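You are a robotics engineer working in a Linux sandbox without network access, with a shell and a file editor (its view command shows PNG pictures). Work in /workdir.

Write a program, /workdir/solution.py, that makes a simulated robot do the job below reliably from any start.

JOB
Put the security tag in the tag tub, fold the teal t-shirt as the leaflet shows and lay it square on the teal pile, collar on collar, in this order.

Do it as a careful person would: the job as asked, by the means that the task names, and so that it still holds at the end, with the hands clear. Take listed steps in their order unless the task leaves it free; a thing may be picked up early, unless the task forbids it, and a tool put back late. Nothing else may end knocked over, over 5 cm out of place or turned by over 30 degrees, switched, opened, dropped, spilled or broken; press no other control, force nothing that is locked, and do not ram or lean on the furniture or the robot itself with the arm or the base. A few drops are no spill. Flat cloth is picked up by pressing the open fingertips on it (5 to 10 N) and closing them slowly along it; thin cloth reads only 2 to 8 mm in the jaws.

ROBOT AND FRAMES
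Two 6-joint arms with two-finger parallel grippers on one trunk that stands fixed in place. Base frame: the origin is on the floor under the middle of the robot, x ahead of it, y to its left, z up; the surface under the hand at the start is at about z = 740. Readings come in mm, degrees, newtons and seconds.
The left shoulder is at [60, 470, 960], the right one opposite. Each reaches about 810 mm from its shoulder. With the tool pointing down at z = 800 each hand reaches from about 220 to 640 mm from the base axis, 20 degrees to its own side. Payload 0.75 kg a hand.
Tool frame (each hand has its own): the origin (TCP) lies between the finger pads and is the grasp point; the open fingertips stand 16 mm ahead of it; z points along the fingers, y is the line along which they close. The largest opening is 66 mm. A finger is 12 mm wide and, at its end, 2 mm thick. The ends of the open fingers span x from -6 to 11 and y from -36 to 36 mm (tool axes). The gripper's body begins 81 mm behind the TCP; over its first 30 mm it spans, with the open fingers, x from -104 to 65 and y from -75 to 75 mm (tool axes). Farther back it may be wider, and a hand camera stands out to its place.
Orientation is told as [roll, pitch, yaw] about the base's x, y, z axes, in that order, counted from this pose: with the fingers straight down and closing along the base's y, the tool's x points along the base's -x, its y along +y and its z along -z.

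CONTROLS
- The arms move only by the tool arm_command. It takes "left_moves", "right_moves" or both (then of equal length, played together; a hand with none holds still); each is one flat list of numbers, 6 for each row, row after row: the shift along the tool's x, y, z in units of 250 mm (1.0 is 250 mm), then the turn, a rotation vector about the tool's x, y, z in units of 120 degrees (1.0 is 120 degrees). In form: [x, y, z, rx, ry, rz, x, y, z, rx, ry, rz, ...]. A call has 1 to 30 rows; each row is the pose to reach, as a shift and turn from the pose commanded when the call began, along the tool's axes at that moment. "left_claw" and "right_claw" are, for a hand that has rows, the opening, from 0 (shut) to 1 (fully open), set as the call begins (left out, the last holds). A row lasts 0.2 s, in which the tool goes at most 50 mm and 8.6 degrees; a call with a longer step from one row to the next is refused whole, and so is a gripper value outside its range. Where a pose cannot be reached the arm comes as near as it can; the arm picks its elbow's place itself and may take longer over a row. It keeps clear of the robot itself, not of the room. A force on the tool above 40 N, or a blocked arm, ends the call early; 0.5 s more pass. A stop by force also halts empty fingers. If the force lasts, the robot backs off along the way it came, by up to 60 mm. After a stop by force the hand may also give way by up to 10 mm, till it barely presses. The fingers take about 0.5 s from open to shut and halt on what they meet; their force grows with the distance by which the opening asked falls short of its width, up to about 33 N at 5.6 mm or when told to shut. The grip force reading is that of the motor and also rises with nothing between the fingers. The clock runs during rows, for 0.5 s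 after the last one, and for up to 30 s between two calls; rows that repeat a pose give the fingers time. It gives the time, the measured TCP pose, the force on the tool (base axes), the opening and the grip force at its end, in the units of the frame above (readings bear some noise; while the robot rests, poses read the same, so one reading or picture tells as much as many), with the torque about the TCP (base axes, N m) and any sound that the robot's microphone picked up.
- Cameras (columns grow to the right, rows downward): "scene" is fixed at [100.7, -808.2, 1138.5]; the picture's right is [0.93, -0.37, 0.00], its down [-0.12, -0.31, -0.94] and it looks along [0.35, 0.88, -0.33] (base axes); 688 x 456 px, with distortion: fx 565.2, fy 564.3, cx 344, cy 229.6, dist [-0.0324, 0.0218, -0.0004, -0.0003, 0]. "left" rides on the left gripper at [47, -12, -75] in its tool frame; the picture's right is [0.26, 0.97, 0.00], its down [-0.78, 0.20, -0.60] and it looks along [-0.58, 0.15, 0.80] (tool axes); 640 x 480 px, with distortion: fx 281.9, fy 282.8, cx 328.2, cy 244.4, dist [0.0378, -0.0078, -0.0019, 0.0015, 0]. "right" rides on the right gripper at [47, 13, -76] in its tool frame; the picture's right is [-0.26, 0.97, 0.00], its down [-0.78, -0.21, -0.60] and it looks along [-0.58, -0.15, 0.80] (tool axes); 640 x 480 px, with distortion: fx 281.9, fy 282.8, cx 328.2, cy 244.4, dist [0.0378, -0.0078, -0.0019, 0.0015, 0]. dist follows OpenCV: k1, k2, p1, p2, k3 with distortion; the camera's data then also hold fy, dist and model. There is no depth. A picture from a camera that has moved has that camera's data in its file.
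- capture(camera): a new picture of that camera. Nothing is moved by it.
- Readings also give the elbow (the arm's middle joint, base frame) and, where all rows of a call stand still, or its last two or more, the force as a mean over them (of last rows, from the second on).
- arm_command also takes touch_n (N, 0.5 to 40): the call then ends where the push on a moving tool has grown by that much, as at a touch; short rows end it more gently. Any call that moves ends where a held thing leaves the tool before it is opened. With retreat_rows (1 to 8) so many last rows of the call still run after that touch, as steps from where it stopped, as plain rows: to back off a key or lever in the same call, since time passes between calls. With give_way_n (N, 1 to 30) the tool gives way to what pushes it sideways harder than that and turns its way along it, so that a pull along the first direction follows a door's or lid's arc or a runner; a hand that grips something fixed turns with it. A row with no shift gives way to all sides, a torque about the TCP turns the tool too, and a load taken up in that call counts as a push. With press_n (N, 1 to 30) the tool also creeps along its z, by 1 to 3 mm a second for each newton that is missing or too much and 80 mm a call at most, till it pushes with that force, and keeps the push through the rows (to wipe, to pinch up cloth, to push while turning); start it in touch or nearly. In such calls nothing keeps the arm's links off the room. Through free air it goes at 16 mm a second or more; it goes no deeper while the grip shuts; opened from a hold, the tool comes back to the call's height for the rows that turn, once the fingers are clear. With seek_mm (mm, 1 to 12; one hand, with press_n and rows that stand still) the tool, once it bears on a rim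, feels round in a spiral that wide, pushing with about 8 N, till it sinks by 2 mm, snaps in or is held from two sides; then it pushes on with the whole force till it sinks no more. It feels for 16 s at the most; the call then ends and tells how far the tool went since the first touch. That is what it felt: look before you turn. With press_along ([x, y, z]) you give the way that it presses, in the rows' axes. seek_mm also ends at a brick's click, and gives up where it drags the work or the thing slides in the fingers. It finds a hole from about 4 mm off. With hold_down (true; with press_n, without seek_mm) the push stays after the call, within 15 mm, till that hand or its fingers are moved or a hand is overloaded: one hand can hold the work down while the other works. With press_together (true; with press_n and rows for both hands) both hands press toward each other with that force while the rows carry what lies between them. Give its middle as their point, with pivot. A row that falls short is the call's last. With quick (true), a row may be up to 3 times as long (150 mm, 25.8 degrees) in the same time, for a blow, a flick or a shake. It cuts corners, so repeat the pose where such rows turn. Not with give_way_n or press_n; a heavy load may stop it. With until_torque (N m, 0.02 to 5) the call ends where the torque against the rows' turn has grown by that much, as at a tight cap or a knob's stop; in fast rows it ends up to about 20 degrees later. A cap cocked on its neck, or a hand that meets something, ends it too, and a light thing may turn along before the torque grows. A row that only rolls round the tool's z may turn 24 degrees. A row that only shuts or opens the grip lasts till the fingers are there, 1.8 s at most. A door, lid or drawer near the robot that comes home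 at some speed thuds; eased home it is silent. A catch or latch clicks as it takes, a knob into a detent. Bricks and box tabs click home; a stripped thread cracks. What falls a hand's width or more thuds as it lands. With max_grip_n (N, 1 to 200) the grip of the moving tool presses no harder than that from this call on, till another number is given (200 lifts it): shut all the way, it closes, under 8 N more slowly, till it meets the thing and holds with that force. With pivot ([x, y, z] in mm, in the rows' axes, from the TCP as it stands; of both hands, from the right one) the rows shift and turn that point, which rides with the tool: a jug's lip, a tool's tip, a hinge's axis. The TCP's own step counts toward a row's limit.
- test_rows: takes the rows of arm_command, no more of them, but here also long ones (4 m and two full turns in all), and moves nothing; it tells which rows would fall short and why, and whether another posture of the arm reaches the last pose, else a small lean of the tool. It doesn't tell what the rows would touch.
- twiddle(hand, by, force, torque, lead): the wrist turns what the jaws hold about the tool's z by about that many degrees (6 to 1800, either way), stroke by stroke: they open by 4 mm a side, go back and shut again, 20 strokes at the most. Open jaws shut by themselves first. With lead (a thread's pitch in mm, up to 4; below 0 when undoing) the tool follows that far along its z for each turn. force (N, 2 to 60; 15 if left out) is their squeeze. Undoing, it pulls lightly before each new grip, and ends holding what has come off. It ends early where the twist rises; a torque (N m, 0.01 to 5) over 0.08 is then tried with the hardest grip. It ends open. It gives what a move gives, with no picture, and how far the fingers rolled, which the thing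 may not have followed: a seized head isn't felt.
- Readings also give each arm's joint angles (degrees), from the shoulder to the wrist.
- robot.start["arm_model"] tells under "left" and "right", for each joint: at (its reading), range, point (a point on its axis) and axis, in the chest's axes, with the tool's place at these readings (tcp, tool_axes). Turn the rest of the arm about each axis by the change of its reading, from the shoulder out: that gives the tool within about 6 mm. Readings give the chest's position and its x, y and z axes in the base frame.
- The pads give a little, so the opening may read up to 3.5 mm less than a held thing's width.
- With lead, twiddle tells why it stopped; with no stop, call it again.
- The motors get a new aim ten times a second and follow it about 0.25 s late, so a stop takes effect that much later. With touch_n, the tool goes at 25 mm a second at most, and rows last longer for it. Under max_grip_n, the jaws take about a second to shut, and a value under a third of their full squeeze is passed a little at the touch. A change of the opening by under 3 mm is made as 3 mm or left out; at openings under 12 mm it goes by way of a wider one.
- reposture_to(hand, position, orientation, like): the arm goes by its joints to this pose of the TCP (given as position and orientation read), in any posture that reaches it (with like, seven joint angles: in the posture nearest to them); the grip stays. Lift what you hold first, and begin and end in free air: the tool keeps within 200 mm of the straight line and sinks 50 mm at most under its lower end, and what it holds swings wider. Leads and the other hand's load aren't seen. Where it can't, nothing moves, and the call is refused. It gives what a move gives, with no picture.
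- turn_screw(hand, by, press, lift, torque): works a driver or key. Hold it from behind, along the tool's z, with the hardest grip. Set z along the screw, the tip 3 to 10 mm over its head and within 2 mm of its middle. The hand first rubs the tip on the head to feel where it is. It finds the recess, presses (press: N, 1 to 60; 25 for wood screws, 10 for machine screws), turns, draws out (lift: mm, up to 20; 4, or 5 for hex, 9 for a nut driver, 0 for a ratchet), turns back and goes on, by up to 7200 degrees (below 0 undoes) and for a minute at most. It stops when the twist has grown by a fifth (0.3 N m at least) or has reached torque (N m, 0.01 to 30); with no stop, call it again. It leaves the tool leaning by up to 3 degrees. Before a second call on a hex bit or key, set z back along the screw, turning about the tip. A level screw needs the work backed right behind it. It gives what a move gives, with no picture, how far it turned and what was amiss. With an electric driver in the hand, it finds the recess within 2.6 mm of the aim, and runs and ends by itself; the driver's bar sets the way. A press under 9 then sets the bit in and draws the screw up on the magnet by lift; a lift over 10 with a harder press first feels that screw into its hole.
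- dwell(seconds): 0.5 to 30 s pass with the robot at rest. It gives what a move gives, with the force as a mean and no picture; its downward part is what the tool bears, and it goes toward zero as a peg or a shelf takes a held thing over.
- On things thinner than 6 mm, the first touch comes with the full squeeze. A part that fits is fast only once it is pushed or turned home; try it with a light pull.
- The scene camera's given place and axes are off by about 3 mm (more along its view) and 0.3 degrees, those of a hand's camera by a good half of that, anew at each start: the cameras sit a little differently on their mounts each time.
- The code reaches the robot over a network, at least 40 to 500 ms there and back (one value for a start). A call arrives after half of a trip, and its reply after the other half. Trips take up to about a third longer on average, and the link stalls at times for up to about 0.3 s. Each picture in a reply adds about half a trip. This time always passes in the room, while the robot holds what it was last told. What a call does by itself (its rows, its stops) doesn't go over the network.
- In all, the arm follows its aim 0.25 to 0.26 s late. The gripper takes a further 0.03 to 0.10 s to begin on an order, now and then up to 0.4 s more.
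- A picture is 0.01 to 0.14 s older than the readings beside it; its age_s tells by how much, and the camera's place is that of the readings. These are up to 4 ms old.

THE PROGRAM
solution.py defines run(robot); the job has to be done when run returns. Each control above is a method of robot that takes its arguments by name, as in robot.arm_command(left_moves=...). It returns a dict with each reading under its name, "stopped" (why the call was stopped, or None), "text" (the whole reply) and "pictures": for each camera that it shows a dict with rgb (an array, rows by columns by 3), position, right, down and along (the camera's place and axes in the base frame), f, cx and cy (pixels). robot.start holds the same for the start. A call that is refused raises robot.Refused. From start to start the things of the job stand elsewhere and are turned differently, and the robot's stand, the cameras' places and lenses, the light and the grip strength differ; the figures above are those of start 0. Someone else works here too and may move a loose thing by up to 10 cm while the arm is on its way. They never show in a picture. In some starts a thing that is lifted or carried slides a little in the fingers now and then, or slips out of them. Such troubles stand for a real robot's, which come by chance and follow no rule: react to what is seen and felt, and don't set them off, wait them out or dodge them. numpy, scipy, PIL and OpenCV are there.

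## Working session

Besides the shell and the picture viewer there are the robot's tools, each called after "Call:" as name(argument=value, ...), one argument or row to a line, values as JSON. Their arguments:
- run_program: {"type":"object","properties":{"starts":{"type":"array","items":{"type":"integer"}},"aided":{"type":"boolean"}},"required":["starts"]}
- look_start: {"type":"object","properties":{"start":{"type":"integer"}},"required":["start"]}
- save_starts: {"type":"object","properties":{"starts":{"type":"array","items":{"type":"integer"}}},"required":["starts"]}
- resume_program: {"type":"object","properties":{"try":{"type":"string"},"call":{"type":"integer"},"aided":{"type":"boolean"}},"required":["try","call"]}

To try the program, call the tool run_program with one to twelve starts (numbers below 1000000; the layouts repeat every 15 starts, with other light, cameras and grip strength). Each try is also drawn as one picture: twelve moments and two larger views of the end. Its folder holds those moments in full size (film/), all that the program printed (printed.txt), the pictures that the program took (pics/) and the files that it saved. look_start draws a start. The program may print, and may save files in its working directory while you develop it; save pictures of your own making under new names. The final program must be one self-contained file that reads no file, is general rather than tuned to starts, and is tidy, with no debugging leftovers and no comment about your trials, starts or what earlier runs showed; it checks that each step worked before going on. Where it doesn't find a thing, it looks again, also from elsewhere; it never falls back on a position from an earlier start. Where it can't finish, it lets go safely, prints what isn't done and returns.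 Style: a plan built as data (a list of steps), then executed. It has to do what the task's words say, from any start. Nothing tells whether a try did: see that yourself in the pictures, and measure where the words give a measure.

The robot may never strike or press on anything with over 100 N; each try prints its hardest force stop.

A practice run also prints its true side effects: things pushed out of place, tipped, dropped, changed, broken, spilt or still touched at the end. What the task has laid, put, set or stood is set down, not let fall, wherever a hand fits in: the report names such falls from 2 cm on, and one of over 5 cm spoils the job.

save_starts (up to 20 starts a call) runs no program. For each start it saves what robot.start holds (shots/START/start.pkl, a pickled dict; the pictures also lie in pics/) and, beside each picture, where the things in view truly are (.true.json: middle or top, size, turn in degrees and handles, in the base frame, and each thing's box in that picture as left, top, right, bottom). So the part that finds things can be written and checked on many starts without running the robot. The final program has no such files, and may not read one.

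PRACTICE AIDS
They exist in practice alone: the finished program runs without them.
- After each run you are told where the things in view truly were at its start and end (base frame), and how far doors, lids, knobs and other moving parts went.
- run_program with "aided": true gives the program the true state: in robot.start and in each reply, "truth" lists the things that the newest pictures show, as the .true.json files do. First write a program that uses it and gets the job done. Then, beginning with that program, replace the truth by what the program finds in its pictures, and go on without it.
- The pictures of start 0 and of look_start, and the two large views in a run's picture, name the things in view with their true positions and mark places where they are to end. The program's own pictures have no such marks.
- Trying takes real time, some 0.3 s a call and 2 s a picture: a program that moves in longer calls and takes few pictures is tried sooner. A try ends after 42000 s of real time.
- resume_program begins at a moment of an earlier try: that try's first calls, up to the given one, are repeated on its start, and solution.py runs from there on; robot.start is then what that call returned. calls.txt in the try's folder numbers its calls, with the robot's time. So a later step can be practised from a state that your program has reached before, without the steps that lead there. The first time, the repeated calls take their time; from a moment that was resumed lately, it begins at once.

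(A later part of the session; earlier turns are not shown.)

```bash
cd /workdir/dev; cat p5.py p6.py p7.py p8.py spy.py
```

```text
# ---------------------------------------------------------------- handling cloth

def level_grip(arm, xy, z, axis, near_yaw=None):
    """A waypoint at which the fingers close along a bearing, with both tips at one height."""
    outward = bearing(xy[:2] - arm.shoulder[:2])
    yaw = wrap(axis - 90, outward if near_yaw is None else near_yaw, 180)
    try:
        point = arm.within_reach(way(xy, z - 14, yaw), wrap(yaw, outward, 180))
    except Trouble:
        point = arm.within_reach(way(xy, z - 14, yaw))
    return raised(point, 14 + 6 * np.sin(np.radians(np.linalg.norm(point[4:]))))


def straddle(arm, edge, inward, opening, near_yaw, outside=7):
    """A grip with one finger on the cloth and the other just outside its edge."""
    return level_grip(arm, edge[:2] + (opening / 2 - outside) * heading(inward), TABLE + 2, inward, near_yaw)


def firm(cell, spots):
    """The aims that press the fingertips on spots with about 10 N; an arm is softer the farther it reaches."""
    return {side: raised(point, -np.clip(2 + (distance(point, cell.arms[side].shoulder) - 300) / 35, 3, 12))
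            for side, point in spots.items()}


def press_on(cell, spots, opening):
    hands = cell.hands
    hands.go(above(spots, 65), above(spots, 20), opening=opening)
    hands.settle(spots)
    hands.go(firm(cell, spots), step=12)
    sunk = {side: point[2] - cell.arms[side].waypoint(hands.reading)[2] for side, point in spots.items()}
    if max(sunk.values()) > 3:
        for side in spots:
            cell.arms[side].trim[2] -= np.clip(sunk[side], 0, 5)
        hands.go(firm(cell, spots), step=12)


def pinch(cell, grips, opening, lift):
    """Pinches cloth up; gives the waypoints at which the fingers began to close."""
    hands = cell.hands
    press_on(cell, grips, opening)
    pressed = {side: cell.arms[side].waypoint(hands.reading) for side in grips}
    peek(cell, 'before', *(grips if K('peek', 0) else ()))  #DEV
    hands.stay(grips, opening=0)
    hands.go(above(grips, lift), step=20)
    require(min(map(hands.width, grips)) > 0.8, "the fingers missed the cloth")
    return pressed


def drag(cell, spots, start, goal, z, axis, opening, near_yaws):
    """Slides the shirt from one pose to another under open fingers, set on spots of its own frame."""
    def stop(share, yaws):
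        pose = start + share * (goal - start)
        return {side: level_grip(cell.arms[side], placed(spot, pose), z, pose[2] + axis, yaws.get(side))
                for side, spot in spots.items()}

    yaws = {side: point[3] for side, point in stop(0.5, near_yaws).items()}
    first, *path = [stop(share, yaws) for share in np.linspace(0, 1, 7)]
    cell.hands.go(above(first, 150))
    press_on(cell, first, opening)
    cell.hands.go(*[firm(cell, spots) for spots in path], step=16)
    cell.hands.go(above(path[-1], 80), step=25)


def stroke_out(cell, strokes, length, opening=20):
    """Lets go of cloth and strokes the pinched part flat; strokes gives each hand's bearing and height."""
    hands = cell.hands
    hands.stay(strokes, opening=opening)
    hands.go(*[{side: np.r_[hands.aim(side)[:2] + far * heading(toward), z + up, hands.aim(side)[3:]]
                for side, (toward, z) in strokes.items()}
               for far, up in ((14, 0), (length, 0), (length + 5, 70))], step=15)


def gable(start, end):
    """Waypoints that fold cloth over while it hangs straight down from the fingers."""
    points = []
    for share, height in ((0.12, 0.3), (0.44, 0.95), (0.56, 1), (0.9, 0.28)):
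        points.append(start + share * (end - start))
        points[-1][2] = max(TABLE + 4 + 0.46 * height * distance(start, end), end[2] + 3 if share > 0.5 else 0)
    return points + [end]


# ---------------------------------------------------------------- folding

IN_FRONT = np.array([385.0, -45.0, -47.0])  # where both hands reach a shoulder and a corner of the hem
SPREAD = np.array([342.0, -10.0, -91.5])  # where the shirt comes to lie face down


def find_rumpled(cell, views, turns):
    cell.shirt = find(views, "teal", RUMPLED, 744, turns, cell.off_pile(), solid=False)
    require(cell.shirt, "the shirt is not to be seen")
    fit([cell.shirt], views, limits=(30, 20, 12, 8, 5))
    note('   shirt', cell.shirt.pose, cell.shirt.support)  #DEV


def draw_in(cell):
    views = cell.look_from(LOOKOUTS[0])
    if cell.retries:
        views += cell.look_from(LOOKOUTS[1])
    find_rumpled(cell, views, range(-180, 180, 5))
    drag(cell, {"right": (-50, -100), "left": (-10, 125)}, cell.shirt.pose, IN_FRONT, TABLE + 5, 0, OPENING, {})


def see_shirt_in_front(cell):
    cell.views = cell.look_from({"left": way((290, 300), 1000, 0), "right": way((440, -70), 1000, 45)})
    tag('ov drag')  #DEV
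    find_rumpled(cell, cell.views, range(-90, 0, 5))
    pose = cell.shirt.pose
    require(distance(pose, IN_FRONT) < 45 and abs(pose[2] - IN_FRONT[2]) < 20, "the shirt has not come along")


def spread(cell):
    """Hangs the shirt from one side, lays it out face down toward the robot and folds the held side in."""
    hands, opening = cell.hands, 36 + 4 * cell.retries
    top, hem = (Shape("teal", part, cell.shirt.pose, False) for part in (RUMPLED_TOP, RUMPLED_HEM))
    fit([top], cell.views, limits=(12, 8, 5))
    fit([hem], cell.views, limits=(15, 12, 8, 5))
    seam = np.array([77.5, 128.0])
    corner = placed(HEM_CORNER + 4 * heading(-34), hem.pose)
    grips = {"right": straddle(cell.arms["right"], placed(seam, top.pose), top.pose[2] + 195, opening, 60),
             "left": straddle(cell.arms["left"], corner, min(hem.pose[2] - 100, -140), opening, 125, 5)}
    pinch(cell, grips, opening, 22)
    shoulder, corner = seam + (opening - 7) * heading(195), np.array([opening - 343.0, 150.0])
    y, (apart, lower) = -14 - shoulder[0], shoulder - corner
    hang, turn = TABLE + 248 + shoulder[1], grips["left"][3] + 88

    def stop(x, z):
        return {"right": way((x, y), z, 20), "left": way((x, y + apart), z - lower, -88)}

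    hands.go({"right": way((480, -40), 870, 45), "left": way((390, 270), 890, 0.6 * turn - 88)},
             {"right": way((480, -55), 1000, 25), "left": way((460, 285), 1040, 0.2 * turn - 88)},
             stop(500, hang + 25), step=35)
    hands.go(stop(626, hang + 18), step=14, eased=True)
    hands.settle(SIDES)
    hands.stay(SIDES, 5)
    hands.go(stop(622, hang + 8), stop(594, hang - 15), stop(550, hang - 86), stop(485, hang - 116), stop(388, 890),
             stop(356, 880), step=25, eased=True)
    middle = pull_straight(cell)
    hands.go(*[{"right": way((middle["right"] + right, y), z, 20),
                "left": way((middle["left"] + left, y + apart - 1), z - share * lower, -88)}
               for right, left, z, share in ((-62, -72, 800, 1), (-55, -74, 774, 0.5), (K('nsh', -35), K('nhem', -60), 760, 0))],
             step=15)
    stroke_out(cell, {"left": (10, TABLE + 14), "right": (-70, TABLE + 19)}, 44)


def pull_straight(cell):
    """Draws the half laid shirt to its place; gives the x of its middle line abreast of each hand."""
    hands, lying = cell.hands, Shape("teal", OPEN_SIDE[2:], SPREAD, False)
    abreast = {"left": (-290, 0), "right": (45, 0)}
    for pulls_left in (3, 2, 1, 0):
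        fit([lying], cell.look("left", "right", "scene"), limits=(45, 30, 20, 12, 8, 5))
        pose = lying.pose if lying.support > 30 else SPREAD
        excess = {side: placed(spot, pose)[0] - placed(spot, SPREAD)[0] for side, spot in abreast.items()}
        note('   lying', lying.pose, lying.support, *excess.values()); tag('laid')  #DEV
        if max(excess.values()) < 6 or not pulls_left:
            return {side: placed(spot, pose)[0] for side, spot in abreast.items()}
        hands.go({side: hands.aim(side) - [np.clip(excess[side], 0, 30), 0, 0, 0, 0, 0] for side in SIDES}, step=12)


def see_half_folded(cell):
    cell.views = cell.look_from({"left": way((270, 270), 1090, 0), "right": way((270, -55), 1090, 0)})
    peek(cell, 'ov half', 'scene')  #DEV
    found = find(cell.views, "teal", HALF_FOLDED, 744, range(-115, -65, 4), cell.off_pile(), solid=False, least=0.74)
    require(found, "the shirt does not lie spread out")
    cell.shirt = Shape("teal", OPEN_SIDE, found.pose, False)
    fit([cell.shirt], cell.views, limits=(30, 20, 12, 8, 5))


def fold_far_side(cell):
    """Folds the far side in by its hem and the tip of its sleeve."""
    hands, pose, opening = cell.hands, cell.shirt.pose, 40 + 4 * cell.retries
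    points = within(silhouette(cell.views, TABLE + 5, cell.pile), pose)
    near = np.array([extent(points, 1, -1, *lane) for lane in ((-315, -265), (20, 70))])
    far = np.array([np.clip(K('hemw', 184) - near[0], 80, 100), K('farsh', 90)])
    sleeve = farthest(points, 85) + np.arange(8, 60, 4)[:, None] * heading(-59)
    tip = sleeve[np.argmax(distance(placed(sleeve, pose), cell.arms["right"].shoulder) < 725)]
    corner = farthest(points, 135)
    edge = np.array([corner[0] + 20, extent(points, 1, 1, corner[0] + 10, corner[0] + 40)])
    note('   half', pose, cell.shirt.support, 'near', near, 'tip', tip, 'corner', corner)  #DEV
    grips = {"right": straddle(cell.arms["right"], placed(tip, pose), pose[2] + 235, opening, 55),
             "left": straddle(cell.arms["left"], placed(edge, pose), pose[2] - 90, opening, -90)}
    pinch(cell, grips, opening, 15)
    pose = pose + np.r_[20 * heading(pose[2] + 85), 0]  # closing fingers draw the whole shirt toward them
    routes = {}
    for side, start, inward, turn in (("right", tip, 235, K('turn', 50)), ("left", edge, -90, 0)):
        u, v = start + (opening - 7) * heading(inward)
        crease, slope = np.interp(u, [-290, 45], far), (far[1] - far[0]) / 335
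        mirrored = (u + 2 * (v - crease) * slope, 2 * crease - v + 10)
        routes[side] = gable(grips[side], way(placed(mirrored, pose), TABLE + 22, grips[side][3] + turn))
    hands.follow(routes, step=20)
    stroke_out(cell, {"left": (pose[2] - 90, TABLE + 16), "right": (pose[2] - 55, TABLE + K("sz", 19))}, 42)


def see_strip(cell):
    views = cell.look_from({"left": way((280, 270), 1090, 0), "right": way((280, -55), 1090, 0)})
    peek(cell, 'ov strip', 'scene')  #DEV
    outline = silhouette(views, TABLE + 8, cell.pile)
    cell.folded = strip = Folded(*oblong(outline, cell.shirt.pose[2]), outline)
    note('   strip', *strip[:3])  #DEV
    require(380 < strip.length < 460 and np.ptp(within(outline, strip.pose)[:, 1]) < 260,
            "the sides of the shirt are not folded in")


def halve(cell):
    """Lifts the strip by its shoulders and turns the chest over onto the hem, so that it lies face up."""
    hands, (pose, length, widths, outline), opening = cell.hands, cell.folded, K('shoulder', 46) + 4 * cell.retries
    points = within(outline, pose)
    edges = {side: sign * extent(points, 1, sign, length / 2 - 80, length / 2 - 30)
             for side, sign in (("left", -1), ("right", 1))}
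    grips = {}
    for side, yaw, lean in (("left", -90, -3), ("right", 90, -15)):
        v = edges[side] - np.copysign(K('vin', 18), edges[side])
        top = extent(points, 0, 1, v - 6, v + 6)
        grips[side] = way(placed((top + K('outside', 4) - opening / 2, v), pose), TABLE + 5, pose[2] + yaw, (lean, 0))
    hands.go({"left": way((grips["left"][0], 90), 950, -180), "right": way((grips["right"][0], -170), 950, 0)})
    held = {side: within(point, pose) for side, point in pinch(cell, grips, opening, 15).items()}
    middle = (held["left"] + held["right"]) / 2
    note('   held', held, edges)  #DEV

    def stop(ahead, height, slope, aside=0.0):
        """The hands above the strip's line, with the cloth between them at a slope."""
        waypoints = {}
        for side, grip in grips.items():
            u, v = held[side] - middle
            place = middle + [ahead + u * heading(slope)[0], aside + v + np.copysign(K('apart', 2), v)]
            point = np.r_[placed(place, pose), TABLE + height + u * heading(slope)[1], grip[3:]]
            waypoints[side] = cell.arms[side].within_reach(point, -90 if side == "left" else 90)
        return waypoints

    hands.go(stop(45, 90, 25), stop(75, 240, 65), stop(80, 300, 75), stop(68, 200, 95), step=22, eased=True)
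    points = within(silhouette(cell.look("right"), TABLE + 6, cell.pile), pose)
    peek(cell, 'chest up', 'scene')  #DEV
    hem = -extent(points, 0, -1, edges["right"] - 55, edges["right"] - 15)
    aside = extent(points, 1, 1, hem + 15, hem + 75) - extent(within(outline, pose), 1, 1, -195, -135)
    aside = np.clip(aside, -25, 25) + K('aside', 0)
    end = np.clip(hem - middle[0], -150, -70) + opening - K('beyond', 62)
    note('   hem', hem, hem - middle[0], 'aside', aside, 'end', end)  #DEV
    hands.go(stop(end + 165, 185, 100, 0.6 * aside), stop(end + 70, 95, 150, aside), step=18, eased=True)
    hands.settle(SIDES)
    hands.go(stop(end + 22, 50, 168, aside), stop(end, 28, 180, aside), step=16)
    peek(cell, 'chest down', 'scene')  #DEV
    stroke_out(cell, {"left": (pose[2] + 180, TABLE + K('lz', 25)), "right": (pose[2] + 180, TABLE + K('rz', 32))},
               opening + 5, 22)
    hands.go({"left": hands.aim("left") + [10, 170, 90, 0, 0, 0], "right": way((440, -120), 940, 0, (-14, 0))})
    cell.folded = cell.folded._replace(pose=pose + [0, 0, 180])


def measure_packet(cell, views):
    """The folded shirt on the table, from its fold to the tips of its collar."""
    outline = silhouette(views, TABLE + 12, cell.pile)
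    pose, _, widths = oblong(outline, cell.folded.pose[2])
    points = within(outline, pose)
    front = np.mean([extent(points, 0, 1, *lane) for lane in ((-72, -44), (44, 72))])
    back = extent(points, 0, -1, -60, 60)
    pose[:2] = placed(((front - back) / 2, 0), pose)
    cell.folded = Folded(pose, front + back, widths, outline)
    note('   packet', *cell.folded[:3], area(views, "orange", placed(rounded_box(140, 100, 8, [(765, 0)]), pose)))  #DEV
    require(180 < front + back < 280 and 140 < widths.mean() < 240, "the folded shirt has not the right size")


def see_packet(cell):
    cell.views = cell.look_from({"left": way((280, 130), 1090, 0), "right": way((280, -200), 1090, 0)})
    peek(cell, 'ov packet', 'scene')  #DEV
    measure_packet(cell, cell.views)


# ---------------------------------------------------------------- the pile
# The folded shirt keeps its shape only when both hands carry it, and the left one does not reach the pile.
# So the pile is slid toward the middle of the table to take the shirt, and then back to its place.

ASIDE = np.array([432.0, 168.0, 27.0])  # where the folded shirt waits beside the pile
CREEP = 0.4  # the share of the fingers' way along its side that a pushed pile follows


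def arc(start, goal, share):
    """A pose on the arc that leads from one pose to another."""
    turn = goal[2] - start[2]
    chord = about_z((share - 1) * turn / 2)[:2, :2] @ (goal - start)[:2]
    return np.r_[start[:2] + chord * share * np.sinc(share * turn / 360) / np.sinc(turn / 360), start[2] + share * turn]


def course(start, goal):
    """The way from one pose to another: along the pile's length, and across it."""
    return within(goal, [start[0], start[1], (start[2] + goal[2]) / 2])


def find_pile(cell, views):
    mask = footprint([cell.pile.pose, cell.pile.pose if cell.home is None else cell.home], 260)
    if not cell.laid:
        mask *= 1 - footprint(cell.folded.outline, 12)
    pile = find(views, "teal", PILE_WITH_SHIRT if cell.laid else PILE, 790, range(-48, 61, 6), mask, least=0.35)
    require(pile, "the pile is not to be seen")
    fit([pile], views, limits=(30, 20, 12, 8, 5))
    note('   pile', pile.pose, pile.support, piles())  #DEV
    cell.pile = pile


def see_pile(cell):
    y = cell.pile.pose[1]
    cell.views = cell.look_from({"left": way((380, 230), 1050, -45), "right": way((290, y + 30), 1100, 0)})
    cell.views += cell.look_from({"right": way((400, y - 130), 1100, 50)}) + cell.look("scene")
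    find_pile(cell, cell.views)


def draw_aside(cell):
    see_pile(cell)
    drag(cell, {"left": (42, 56), "right": (-84, -56)}, cell.folded.pose, ASIDE, TABLE + 8, 78, 24, {"left": 30})
    cell.folded = cell.folded._replace(pose=ASIDE)


def see_packet_aside(cell):
    views = cell.look_from({"left": way((300, 170), 1090, 0), "right": way((330, -130), 1090, 20)})
    measure_packet(cell, views)
    pose = cell.folded.pose
    require(distance(pose, ASIDE) < 35 and abs(pose[2] - ASIDE[2]) < 14, "the folded shirt has not come along")
    find_pile(cell, views + cell.views[1:])


def meeting_place(cell):
    """A pose for the pile that both hands reach well, and that it gets to clear of the other things."""
    free = sightings(cell.overview + cell.views, ["table"], TABLE) + footprint(cell.pile.points(), 30, solid=True)
    room = clearance(closed(free, 5) > footprint(cell.tub.points(), solid=True))
    ends = np.vstack([np.linspace((x, -94), (x, 94), 9) for x in (-115, 115)])
    start = cell.pile.pose

    def worth(goal):
        swept = np.array([placed(ends, arc(start, goal, share)) for share in np.linspace(0.1, 1, 19)])
        gap = pick(room, (swept - MAP_CORNER) / CELL).min()
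        stretch = distance(placed((122, 60), goal), cell.arms["left"].shoulder)
        worth.last = gap, stretch, course(start, goal)  #DEV
        return (min(gap, 35) - 0.3 * max(stretch - 630, 0) - 0.02 * course(start, goal)[0] ** 2
                - 0.2 * abs(goal[2] - 22) - 0.5 * max(420 - goal[0], 0))

    goal = max((np.array([x, -95.0, turn]) for x in range(400, 520, 5) for turn in range(3, 43, 3)), key=worth)
    note('   meet', start, goal, worth(goal), worth.last)  #DEV
    return goal


def push_pile(cell, side, goal, lean):
    """Pushes the pile along an arc with the backs of two open fingers, as far as the hand reaches."""
    hands, arm, start = cell.hands, cell.arms[side], cell.pile.pose
    along, across = course(start, goal)
    slide = np.clip(along / CREEP - along, -60, 60)
    behind = -np.sign(across)
    # A pile turns about a point that is the nearer, the farther off its middle it is pushed.
    lever = np.clip(7000 * np.radians(goal[2] - start[2]) / across, -35, 35) - 12

    def pusher(share, gap=0.0, up=0.0):
        pose = arc(start, goal, share)
        toward = pose[2] - 90 * behind
        spot = placed((lever + slide * (share - 0.5), behind * (97 + gap)), pose)
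        point = way(spot, TABLE + 8 - 4 * share + up, toward)
        if side == "left":
            point = arm.within_reach(arm.leaning(point, toward, lean), toward)
        else:
            point = arm.within_reach(point + np.r_[0, 0, 0, 0, lean * heading(toward)])
        return {side: raised(point, 36 * abs(np.sin(np.radians(point[4:] @ heading(pose[2])))))}

    def reached(share):
        return distance(placed((lever, behind * 97), arc(start, goal, share)), arm.shoulder) < 700

    end = max(filter(reached, np.linspace(0, 1, 41)), default=0.0)
    require(end > 0, f"the {side} hand does not reach the pile")
    hands.go(pusher(0, 30, 170), opening=OPENING)
    hands.go(pusher(0, 30, 25))
    hands.settle([side])
    cell.pile.values = np.array(arc(start, goal, end))
    hands.go(pusher(0, 18), *map(pusher, np.linspace(0, end, 9)), step=16)
    peek(cell, 'pushed', 'scene'); note(piles(), cell.pile.pose, lever, slide)  #DEV
    hands.go(pusher(end, 25, 8), pusher(end, 40, 170))


def fetch_pile(cell):
    if cell.home is None:
        cell.home = cell.pile.pose.copy()
    push_pile(cell, "right", meeting_place(cell), 20)


def see_both(cell):
    views = cell.look_from({"left": way((300, 130), 1090, 0), "right": way((330, -130), 1090, 20)})
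    find_pile(cell, views + cell.look("scene"))
    tag('ov met')  #DEV
    measure_packet(cell, views)
    require(cell.pile.pose[1] > -135, "the pile has not come along")


def lay_on_pile(cell):
    """Hangs the folded shirt from its fold and lays it down on the pile, collar first."""
    hands, (start, length, widths, _) = cell.hands, cell.folded
    opening, tilt = K('fold', 52) + 6 * cell.retries, 15
    goal = np.r_[placed((0, K('gy', 5)), cell.pile.pose), cell.pile.pose[2] + K('gt', 1.5)]
    half, hang = widths[0] / 2 - K('inset', 30), PILE_LENGTH - 0.66 * opening + 4
    fold, top = -length / 2, PILE_TOP + hang + 35
    end = 0.66 * opening - PILE_LENGTH / 2 - 3 + K('gx', 0)

    def stop(pose, ahead, z):
        inward = K('lean0', (16, 21)) if pose is start else K('lean1', (24, 15))
        return {side: cell.arms[side].within_reach(way(
            placed((ahead, sign * half), pose), z, pose[2] - 90,
            tilt * heading(pose[2]) + lean * heading(pose[2] - 90 * sign)))
            for side, sign, lean in zip(SIDES, (1, -1), inward)}

    grips = stop(start, fold - 4 + opening / 2, TABLE + 5 + opening / 2 * np.sin(np.radians(tilt)))
    hands.go(above(grips, 150))
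    pinch(cell, grips, opening, 20)
    hands.go(stop(start, fold + 50, 810), stop(start, -fold - 85, TABLE + length - 50), stop(start, -fold - 80, top),
             step=22, eased=True)
    hands.go(stop(goal, 122, top), step=20, eased=True)
    hands.settle(SIDES)
    hands.stay(SIDES, 4)
    peek(cell, 'over pile', 'scene')  #DEV
    cell.laid = True
    hands.go(stop(goal, 122, PILE_TOP + hang + 12), stop(goal, 92, PILE_TOP + hang - 15),
             stop(goal, end + 50, PILE_TOP + 80), stop(goal, end, PILE_TOP + 24), step=16, eased=True)
    hands.stay(SIDES, opening=40)
    hands.go(stop(goal, end - 30, PILE_TOP + 24), stop(goal, end - 55, PILE_TOP + 28),
             stop(goal, end - 55, PILE_TOP + 120), step=18)


def see_shirt_on_pile(cell):
    require(cell.laid, "the shirt is not on the pile")
    pose = cell.pile.pose
    views = cell.look_from({"left": way((330, 190), 1090, -20), "right": way(placed((-85, 35), pose), 1100, pose[2], (-6, 0))})
    peek(cell, 'ov laid', 'scene')  #DEV
    points = within(silhouette(views[1:], PILE_TOP + 13), pose)
    overhang = np.r_[points.max(axis=0), -points.min(axis=0)] - np.tile([PILE_LENGTH, PILE_WIDTH], 2) / 2
    note('   overhang', overhang, area(views, "orange", placed(rounded_box(140, 100, 8, [(828, 0)]), pose)))  #DEV
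    require(overhang.max() < 25, f"the shirt juts out {overhang.max():.0f} mm over the pile")


def return_pile(cell):
    """The left hand pushes as far as it reaches; the right one then has room to go on."""
    if cell.home is None:
        return
    if cell.pile.pose[1] > -150:
        cell.hands.go({"right": way((400, -400), 1050, 0)})
        push_pile(cell, "left", cell.home, 35)
        cell.hands.go({"left": way((350, 250), 1000, -40)})
        see_pile(cell)
    if abs(course(cell.pile.pose, cell.home)[1]) > 15:
        push_pile(cell, "right", cell.home - np.r_[8 * heading(cell.home[2] + 90), 0], 24)


def see_pile_home(cell):
    if cell.home is not None:
        see_pile(cell)
        cell.look_from({'right': way(placed((-85, 35), cell.pile.pose), 1100, cell.pile.pose[2], (-6, 0))}); peek(cell, 'ov end', 'scene')  #DEV
        require(distance(cell.pile.pose, cell.home) < 35 and abs(cell.pile.pose[2] - cell.home[2]) < 20,
                "the pile is not back in its place")


# ---------------------------------------------------------------- the plan

# check looks whether act has worked; again looks whether it can be tried once more.
Step = namedtuple("Step", "name act check again tries", defaults=(None, 3))

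PLAN = [
    Step("find the shirt, the pile and the tub", survey, see_things, tries=2),
    Step("put the security tag in the tub", move_tag, see_tag_in_tub, tries=7),
    Step("draw the shirt in front of the robot", draw_in, see_shirt_in_front),
    Step("spread it face down and fold its near side in", spread, see_half_folded, see_shirt_in_front),
    Step("fold its far side and sleeve in", fold_far_side, see_strip, see_half_folded),
    Step("fold hem and collar together, face up", halve, see_packet, see_strip),
    Step("draw the folded shirt aside", draw_aside, see_packet_aside, see_packet),
    Step("slide the pile within reach of both hands", fetch_pile, see_both, see_pile),
    Step("lay the shirt on the pile", lay_on_pile, see_shirt_on_pile, see_both),
]
# This is done also when the plan breaks off.
TIDY_UP = [
    Step("slide the pile back to its place", return_pile, see_pile_home, see_pile),
]


def let_go(cell):
    """Lowers what the hands hold, opens them and lifts them clear."""
    hands = cell.hands
    for arm in cell.arms.values():
        arm.aim = arm.waypoint(hands.reading)
    low = {side: hands.aim(side) for side in SIDES if 0.8 < hands.width(side) and hands.reading[side + "_finger_force"] > 8}
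    for point in low.values():
        over_things = any(distance(point, thing.pose) < 190 for thing in (cell.pile, cell.tub))
        point[2] = min(point[2], PILE_TOP + 30 if over_things else TABLE + 25)
    if low:
        hands.go(low, step=20)
        hands.stay(low, opening=34)
    hands.go({side: raised(hands.aim(side), max(0, 930 - hands.aim(side)[2])) for side in SIDES}, step=25)


def works(cell, name, action):
    """Runs an action; if it runs into trouble, says so and lets go."""
    try:
        if action:
            action(cell)
        return True
    except (Trouble, cell.robot.Refused) as trouble:
        print(f"{name}: {trouble}")
        note('TROUBLE', name, trouble)  #DEV
        if action is not let_go:
            works(cell, "let go", let_go)
        return False


def perform(cell, step):
    for cell.retries in range(step.tries):
        note('STEP', step.name, cell.retries)  #DEV
        if cell.retries and not works(cell, step.name, step.again):
            break
        works(cell, step.name, step.act)
        if works(cell, step.name, step.check):
            return True
    return False


def run(robot):
    cell = Cell(robot)
    robot.hands = cell.hands  #DEV
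    undone = list(PLAN)
    while undone and perform(cell, undone[0]):
        undone.pop(0)
    undone += [step for step in TIDY_UP if not perform(cell, step)]
    works(cell, "let go", let_go)
    print("Not done: " + "; ".join(step.name for step in undone) + "." if undone else "Done.")


import pickle, time
np.set_printoptions(precision=1, suppress=True, linewidth=200)
LOG = []
def note(*a):
    with open('notes.txt', 'a') as f: print(*a, file=f)
class Spy:
    def __init__(s, robot):
        s.r = robot; s.start = robot.start; s.Refused = robot.Refused; s.hands = None; s.n = 0; s.t0 = time.time()
        LOG.append({**robot.start, 'call': 'start'})
    def __getattr__(s, name):
        def f(**kw):
            rep = getattr(s.r, name)(**kw); s.n += 1
            d = {**rep, 'call': name, 'n': s.n, 'args': {k: v for k, v in kw.items() if 'moves' not in k}}; LOG.append(d)
            if name == 'arm_command':
                for h in SIDES:
                    if h + '_moves' in kw and s.hands:
                        a = s.hands.arms[h]; m = a.miss(rep); d[h + '_dbg'] = dict(angles=a.angles.copy(), play=a.play.copy(), trim=a.trim.copy(), aim=a.aim.copy(), offsets=a.offsets.copy())
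                        note(f"{s.n:3d} t={rep['time']:.1f} w={time.time()-s.t0:.0f} {h[0]} n={len(kw[h+'_moves'])//6} at={a.waypoint(rep)} miss={m[:3]} F={np.array(rep[h+'_ft_force'])} g={rep[h+'_grip_width']} gf={rep[h+'_finger_force']} {str(rep['stopped'])[:90] if rep['stopped'] else ''}")
            else: note(f"{s.n:3d} {name} {kw if name!='test_rows' else ''}")
            for t in rep.get('truth', []):
                if t['name'] == 'teal t-shirt' and name == 'capture' and kw['camera'] == 'scene': note('    SHIRT', t.get('own_corners'), 'neck', t.get('neck'), 'top', t.get('top_z'), 'open', t.get('lies_open'))
            return rep
        return f
    def save(s):
        for d in LOG:
            for p in d.get('pictures', {}).values():
                if not isinstance(p['rgb'], bytes): p['rgb'] = cv2.imencode('.png', p['rgb'])[1].tobytes()
        pickle.dump(LOG, open('log.pkl', 'wb'))

def tag(name):
    LOG[-1].setdefault('tags', []).append(name); note('####', name)
def peek(cell, name, *cams):
    for c in cams: cell.robot.capture(camera=c)
    tag(name)
def piles():
    F = {}
    for d in LOG:
        for t in d.get('truth', []):
            if 'folded' in t['name']: F[round((t['centre'][2] - 750) / 21)] = (*t['centre'][:2], t['yaw'] + 90)
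    return np.array([F[k] for k in sorted(F)]).astype(int).tolist()
CENTRES={0:(501,142),1:(430,76),2:(499,60),3:(442,114),4:(464,99),5:(414,80),6:(478,105),7:(489,132),8:(462,107),9:(431,35),10:(434,-29),11:(433,118),12:(431,1),13:(419,25),14:(443,178)}
def layout(robot):
    t=[t for t in robot.start.get('truth', []) if t['name']=='teal t-shirt']
    return min(CENTRES,key=lambda k:np.hypot(*np.subtract(CENTRES[k],t[0]['centre'][:2]))) if t else None
VARS = {}
plain_run = run
def run(robot):
    robot = Spy(robot); k = layout(robot); KNOBS.update(VARS.get(k, {})); note('VAR', k, KNOBS)
    try: plain_run(robot)
    finally: robot.save()
```

```bash
cd /workdir/dev; cat s6.py s8.py sm.sh; S="0 1 2 3 5 6 7 9 10 11 12 14"; python3 s6.py 17 ov_laid,ov_end $S; python3 s8.py 17 ov_laid right 4 $S
```

```text
from off import *
run=int(sys.argv[1])
for st in map(int,sys.argv[3:]):
    L=pickle.load(open(f'/workdir/runs/{run:03d}_start{st}/log.pkl','rb')); F={}; T=None
    for d in L:
        for t in d.get('truth',[]):
            if 'folded' in t['name']: F[round((t['centre'][2]-750)/21)]=t
            if 'own_corners' in t: T=t
        for n in d.get('tags',[]):
            if n in sys.argv[2].replace('_',' ').split(','):
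                f=F[2]; P=np.array([*f['centre'][:2],f['yaw']+90]); o=lambda p:str(S.own(np.array(p,float),P).round().astype(int))
                print(st,n.ljust(8),'mid',o(T['centre']),'neck',o(T['neck']),'corners',' '.join(o(c) for c in T['corners']),'own',' '.join(o(c) for c in T['own_corners']),'top',T['top_z']-802)
from off import *
# final views in the frame of the pile's top packet
run=int(sys.argv[1]); name=sys.argv[2].replace('_',' '); cams=sys.argv[3].split(','); ims=[]
for st in map(int,sys.argv[5:]):
    L,arms,V=calibrated(run,st); F={}; P=None
    for d in L:
        for t in d.get('truth',[]):
            if 'folded' in t['name']: F[round((t['centre'][2]-750)/21)]=t
            if 'own_corners' in t: T=t
        if name in d.get('tags',[]): P=np.array([*F[2]['centre'][:2],F[2]['yaw']+90]); C=S.own(np.array(T['corners']+[T['neck']],float),P)
    if P is None: continue
    for cam in cams:
        v=[v for v in tagged(L,V,name)[-1] if v.cam==cam][0]; v.masks['rgb']=v.rgb[:,:,::-1].copy()
        X,Y=np.meshgrid(np.arange(160,-160,-1.),np.arange(150,-150,-1.),indexing='ij')
        im=np.ascontiguousarray(v.sample('rgb',S.placed(np.dstack([X,Y,np.full_like(X,815)]),P)).astype(np.uint8))
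        cv2.rectangle(im,(150-94,160-114),(150+94,160+114),(0,0,255),1); cv2.rectangle(im,(150-111,160-131),(150+111,160+131),(0,200,255),1)
        for c in C: cv2.circle(im,(int(150-c[1]),int(160-c[0])),2,(255,0,255),-1)
        ims.append(label(im,f'{st} {cam}'))
grid(ims,int(sys.argv[4]))
#!/bin/sh
r=$1; p=$2; shift; shift; for s in "$@"; do echo -n "$s:"; grep -E "^   ($p)" ../runs/0${r}_start$s/notes.txt | sed -E 's/([0-9])\.[0-9]*/\1/g; s/\[ +/[/g; s/ +\]/]/g' | tr -s ' ' | tr '\n' ';'; echo; done
0 ov laid  mid [ 2 -3] neck [120   6] corners [ 112 -124] [99 90] [-111   84] [-93 -95] own [44 35] [ 64 -47] [ 84 -81] [50 11] top 40.0
0 ov end   mid [ 1 -2] neck [120   9] corners [ 114 -121] [99 94] [-112   83] [-91 -96] own [43 36] [ 64 -46] [ 85 -79] [51 13] top 39.0
1 ov laid  mid [-12   1] neck [100  19] corners [101 -87] [ 90 105] [-99  86] [-112  -78] own [65 24] [ 53 -23] [ 53 -36] [-10   2] top 36.0
1 ov end   mid [-11   2] neck [100  20] corners [102 -87] [ 90 106] [-98  86] [-112  -78] own [65 24] [ 53 -23] [ 53 -36] [-10   1] top 36.0
2 ov laid  mid [-8 -3] neck [111   6] corners [ 108 -107] [ 96 101] [-115   81] [-105  -86] own [49 19] [ 58 -32] [76  1] [ 38 -18] top 35.0
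2 ov end   mid [-9 -3] neck [110   5] corners [ 107 -108] [ 96 100] [-114   82] [-108  -85] own [49 18] [ 57 -33] [75 -1] [ 37 -19] top 35.0
3 ov laid  mid [-7 -6] neck [106  -2] corners [  95 -105] [93 90] [-106   74] [-109  -89] own [61 38] [ 52 -56] [ 44 -80] [ 42 -32] top 36.0
3 ov end   mid [-7 -6] neck [106  -3] corners [  93 -106] [93 89] [-106   76] [-110  -88] own [60 37] [ 51 -56] [ 43 -80] [ 42 -32] top 36.0
5 ov laid  mid [-11  -3] neck [104  19] corners [109 -93] [ 86 107] [-118   74] [-107  -91] own [49 19] [ 51 -61] [68 -4] [ 53 -29] top 36.0
5 ov end   mid [-11  -3] neck [104  18] corners [109 -95] [ 88 106] [-117   76] [-106  -90] own [49 18] [ 51 -61] [69 -3] [ 53 -29] top 36.0
6 ov laid  mid [ 2 -1] neck [123   8] corners [136 -89] [ 91 112] [-111   77] [ -95 -103] own [51  3] [ 55 -52] [ 61 -83] [64 85] top 36.0
6 ov end   mid [2 0] neck [123  10] corners [ 91 116] [-111   78] [ -94 -104] [137 -87] own [51  4] [ 55 -51] [ 62 -82] [64 90] top 35.0
7 ov laid  mid [-11   2] neck [110  18] corners [118 -74] [ 86 110] [-108   91] [-101  -90] own [62 32] [ 55 -42] [ 22 -80] [16 -6] top 39.0
7 ov end   mid [-10   0] neck [111  17] corners [ 87 105] [-106   90] [-102  -92] [119 -74] own [61 28] [ 55 -42] [ 20 -81] [16 -7] top 39.0
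9 ov laid  mid [-11  -2] neck [106   5] corners [ 107 -105] [ 79 113] [-122   75] [-107  -94] own [53 14] [ 57 -32] [ 43 -50] [22 -7] top 33.0
9 ov end   mid [-12  -2] neck [106   7] corners [ 108 -104] [ 76 114] [-123   75] [-107  -94] own [52 14] [ 57 -31] [ 43 -49] [22 -6] top 33.0
10 ov laid  mid [ 4 -4] neck [116 -16] corners [  96 -111] [107  91] [-95  58] [-108  -87] own [74 47] [ 72 -40] [ 38 -16] [103  -6] top 44.0
10 ov end   mid [ 3 -4] neck [116 -15] corners [106  91] [-84  69] [-110  -87] [  97 -111] own [74 46] [ 72 -40] [ 38 -16] [103  -6] top 44.0
11 ov laid  mid [-11   5] neck [112  18] corners [118 -74] [91 97] [-117   82] [-106  -90] own [38  5] [ 48 -29] [ 60 -35] [33 37] top 42.0
11 ov end   mid [-11   5] neck [112  19] corners [118 -74] [ 99 100] [-118   83] [-107  -89] own [38  5] [ 48 -29] [ 60 -35] [34 38] top 41.0
12 ov laid  mid [-6 -1] neck [106  15] corners [113 -94] [ 92 104] [-105   91] [-102  -91] own [55 40] [ 70 -43] [ 67 -24] [ 13 -15] top 35.0
12 ov end   mid [-5 -1] neck [107  17] corners [115 -93] [ 92 106] [-105   90] [-101  -91] own [56 41] [ 71 -42] [ 69 -22] [ 14 -14] top 35.0
14 ov laid  mid [-7 -6] neck [109  -7] corners [ 106 -111] [99 95] [-108   90] [-110  -92] own [59 31] [ 48 -27] [ 44 -43] [ 43 -28] top 34.0
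14 ov end   mid [-7 -6] neck [109  -7] corners [99 94] [-107   92] [-111  -92] [ 105 -112] own [60 31] [ 47 -27] [ 44 -43] [ 43 -28] top 34.0
```

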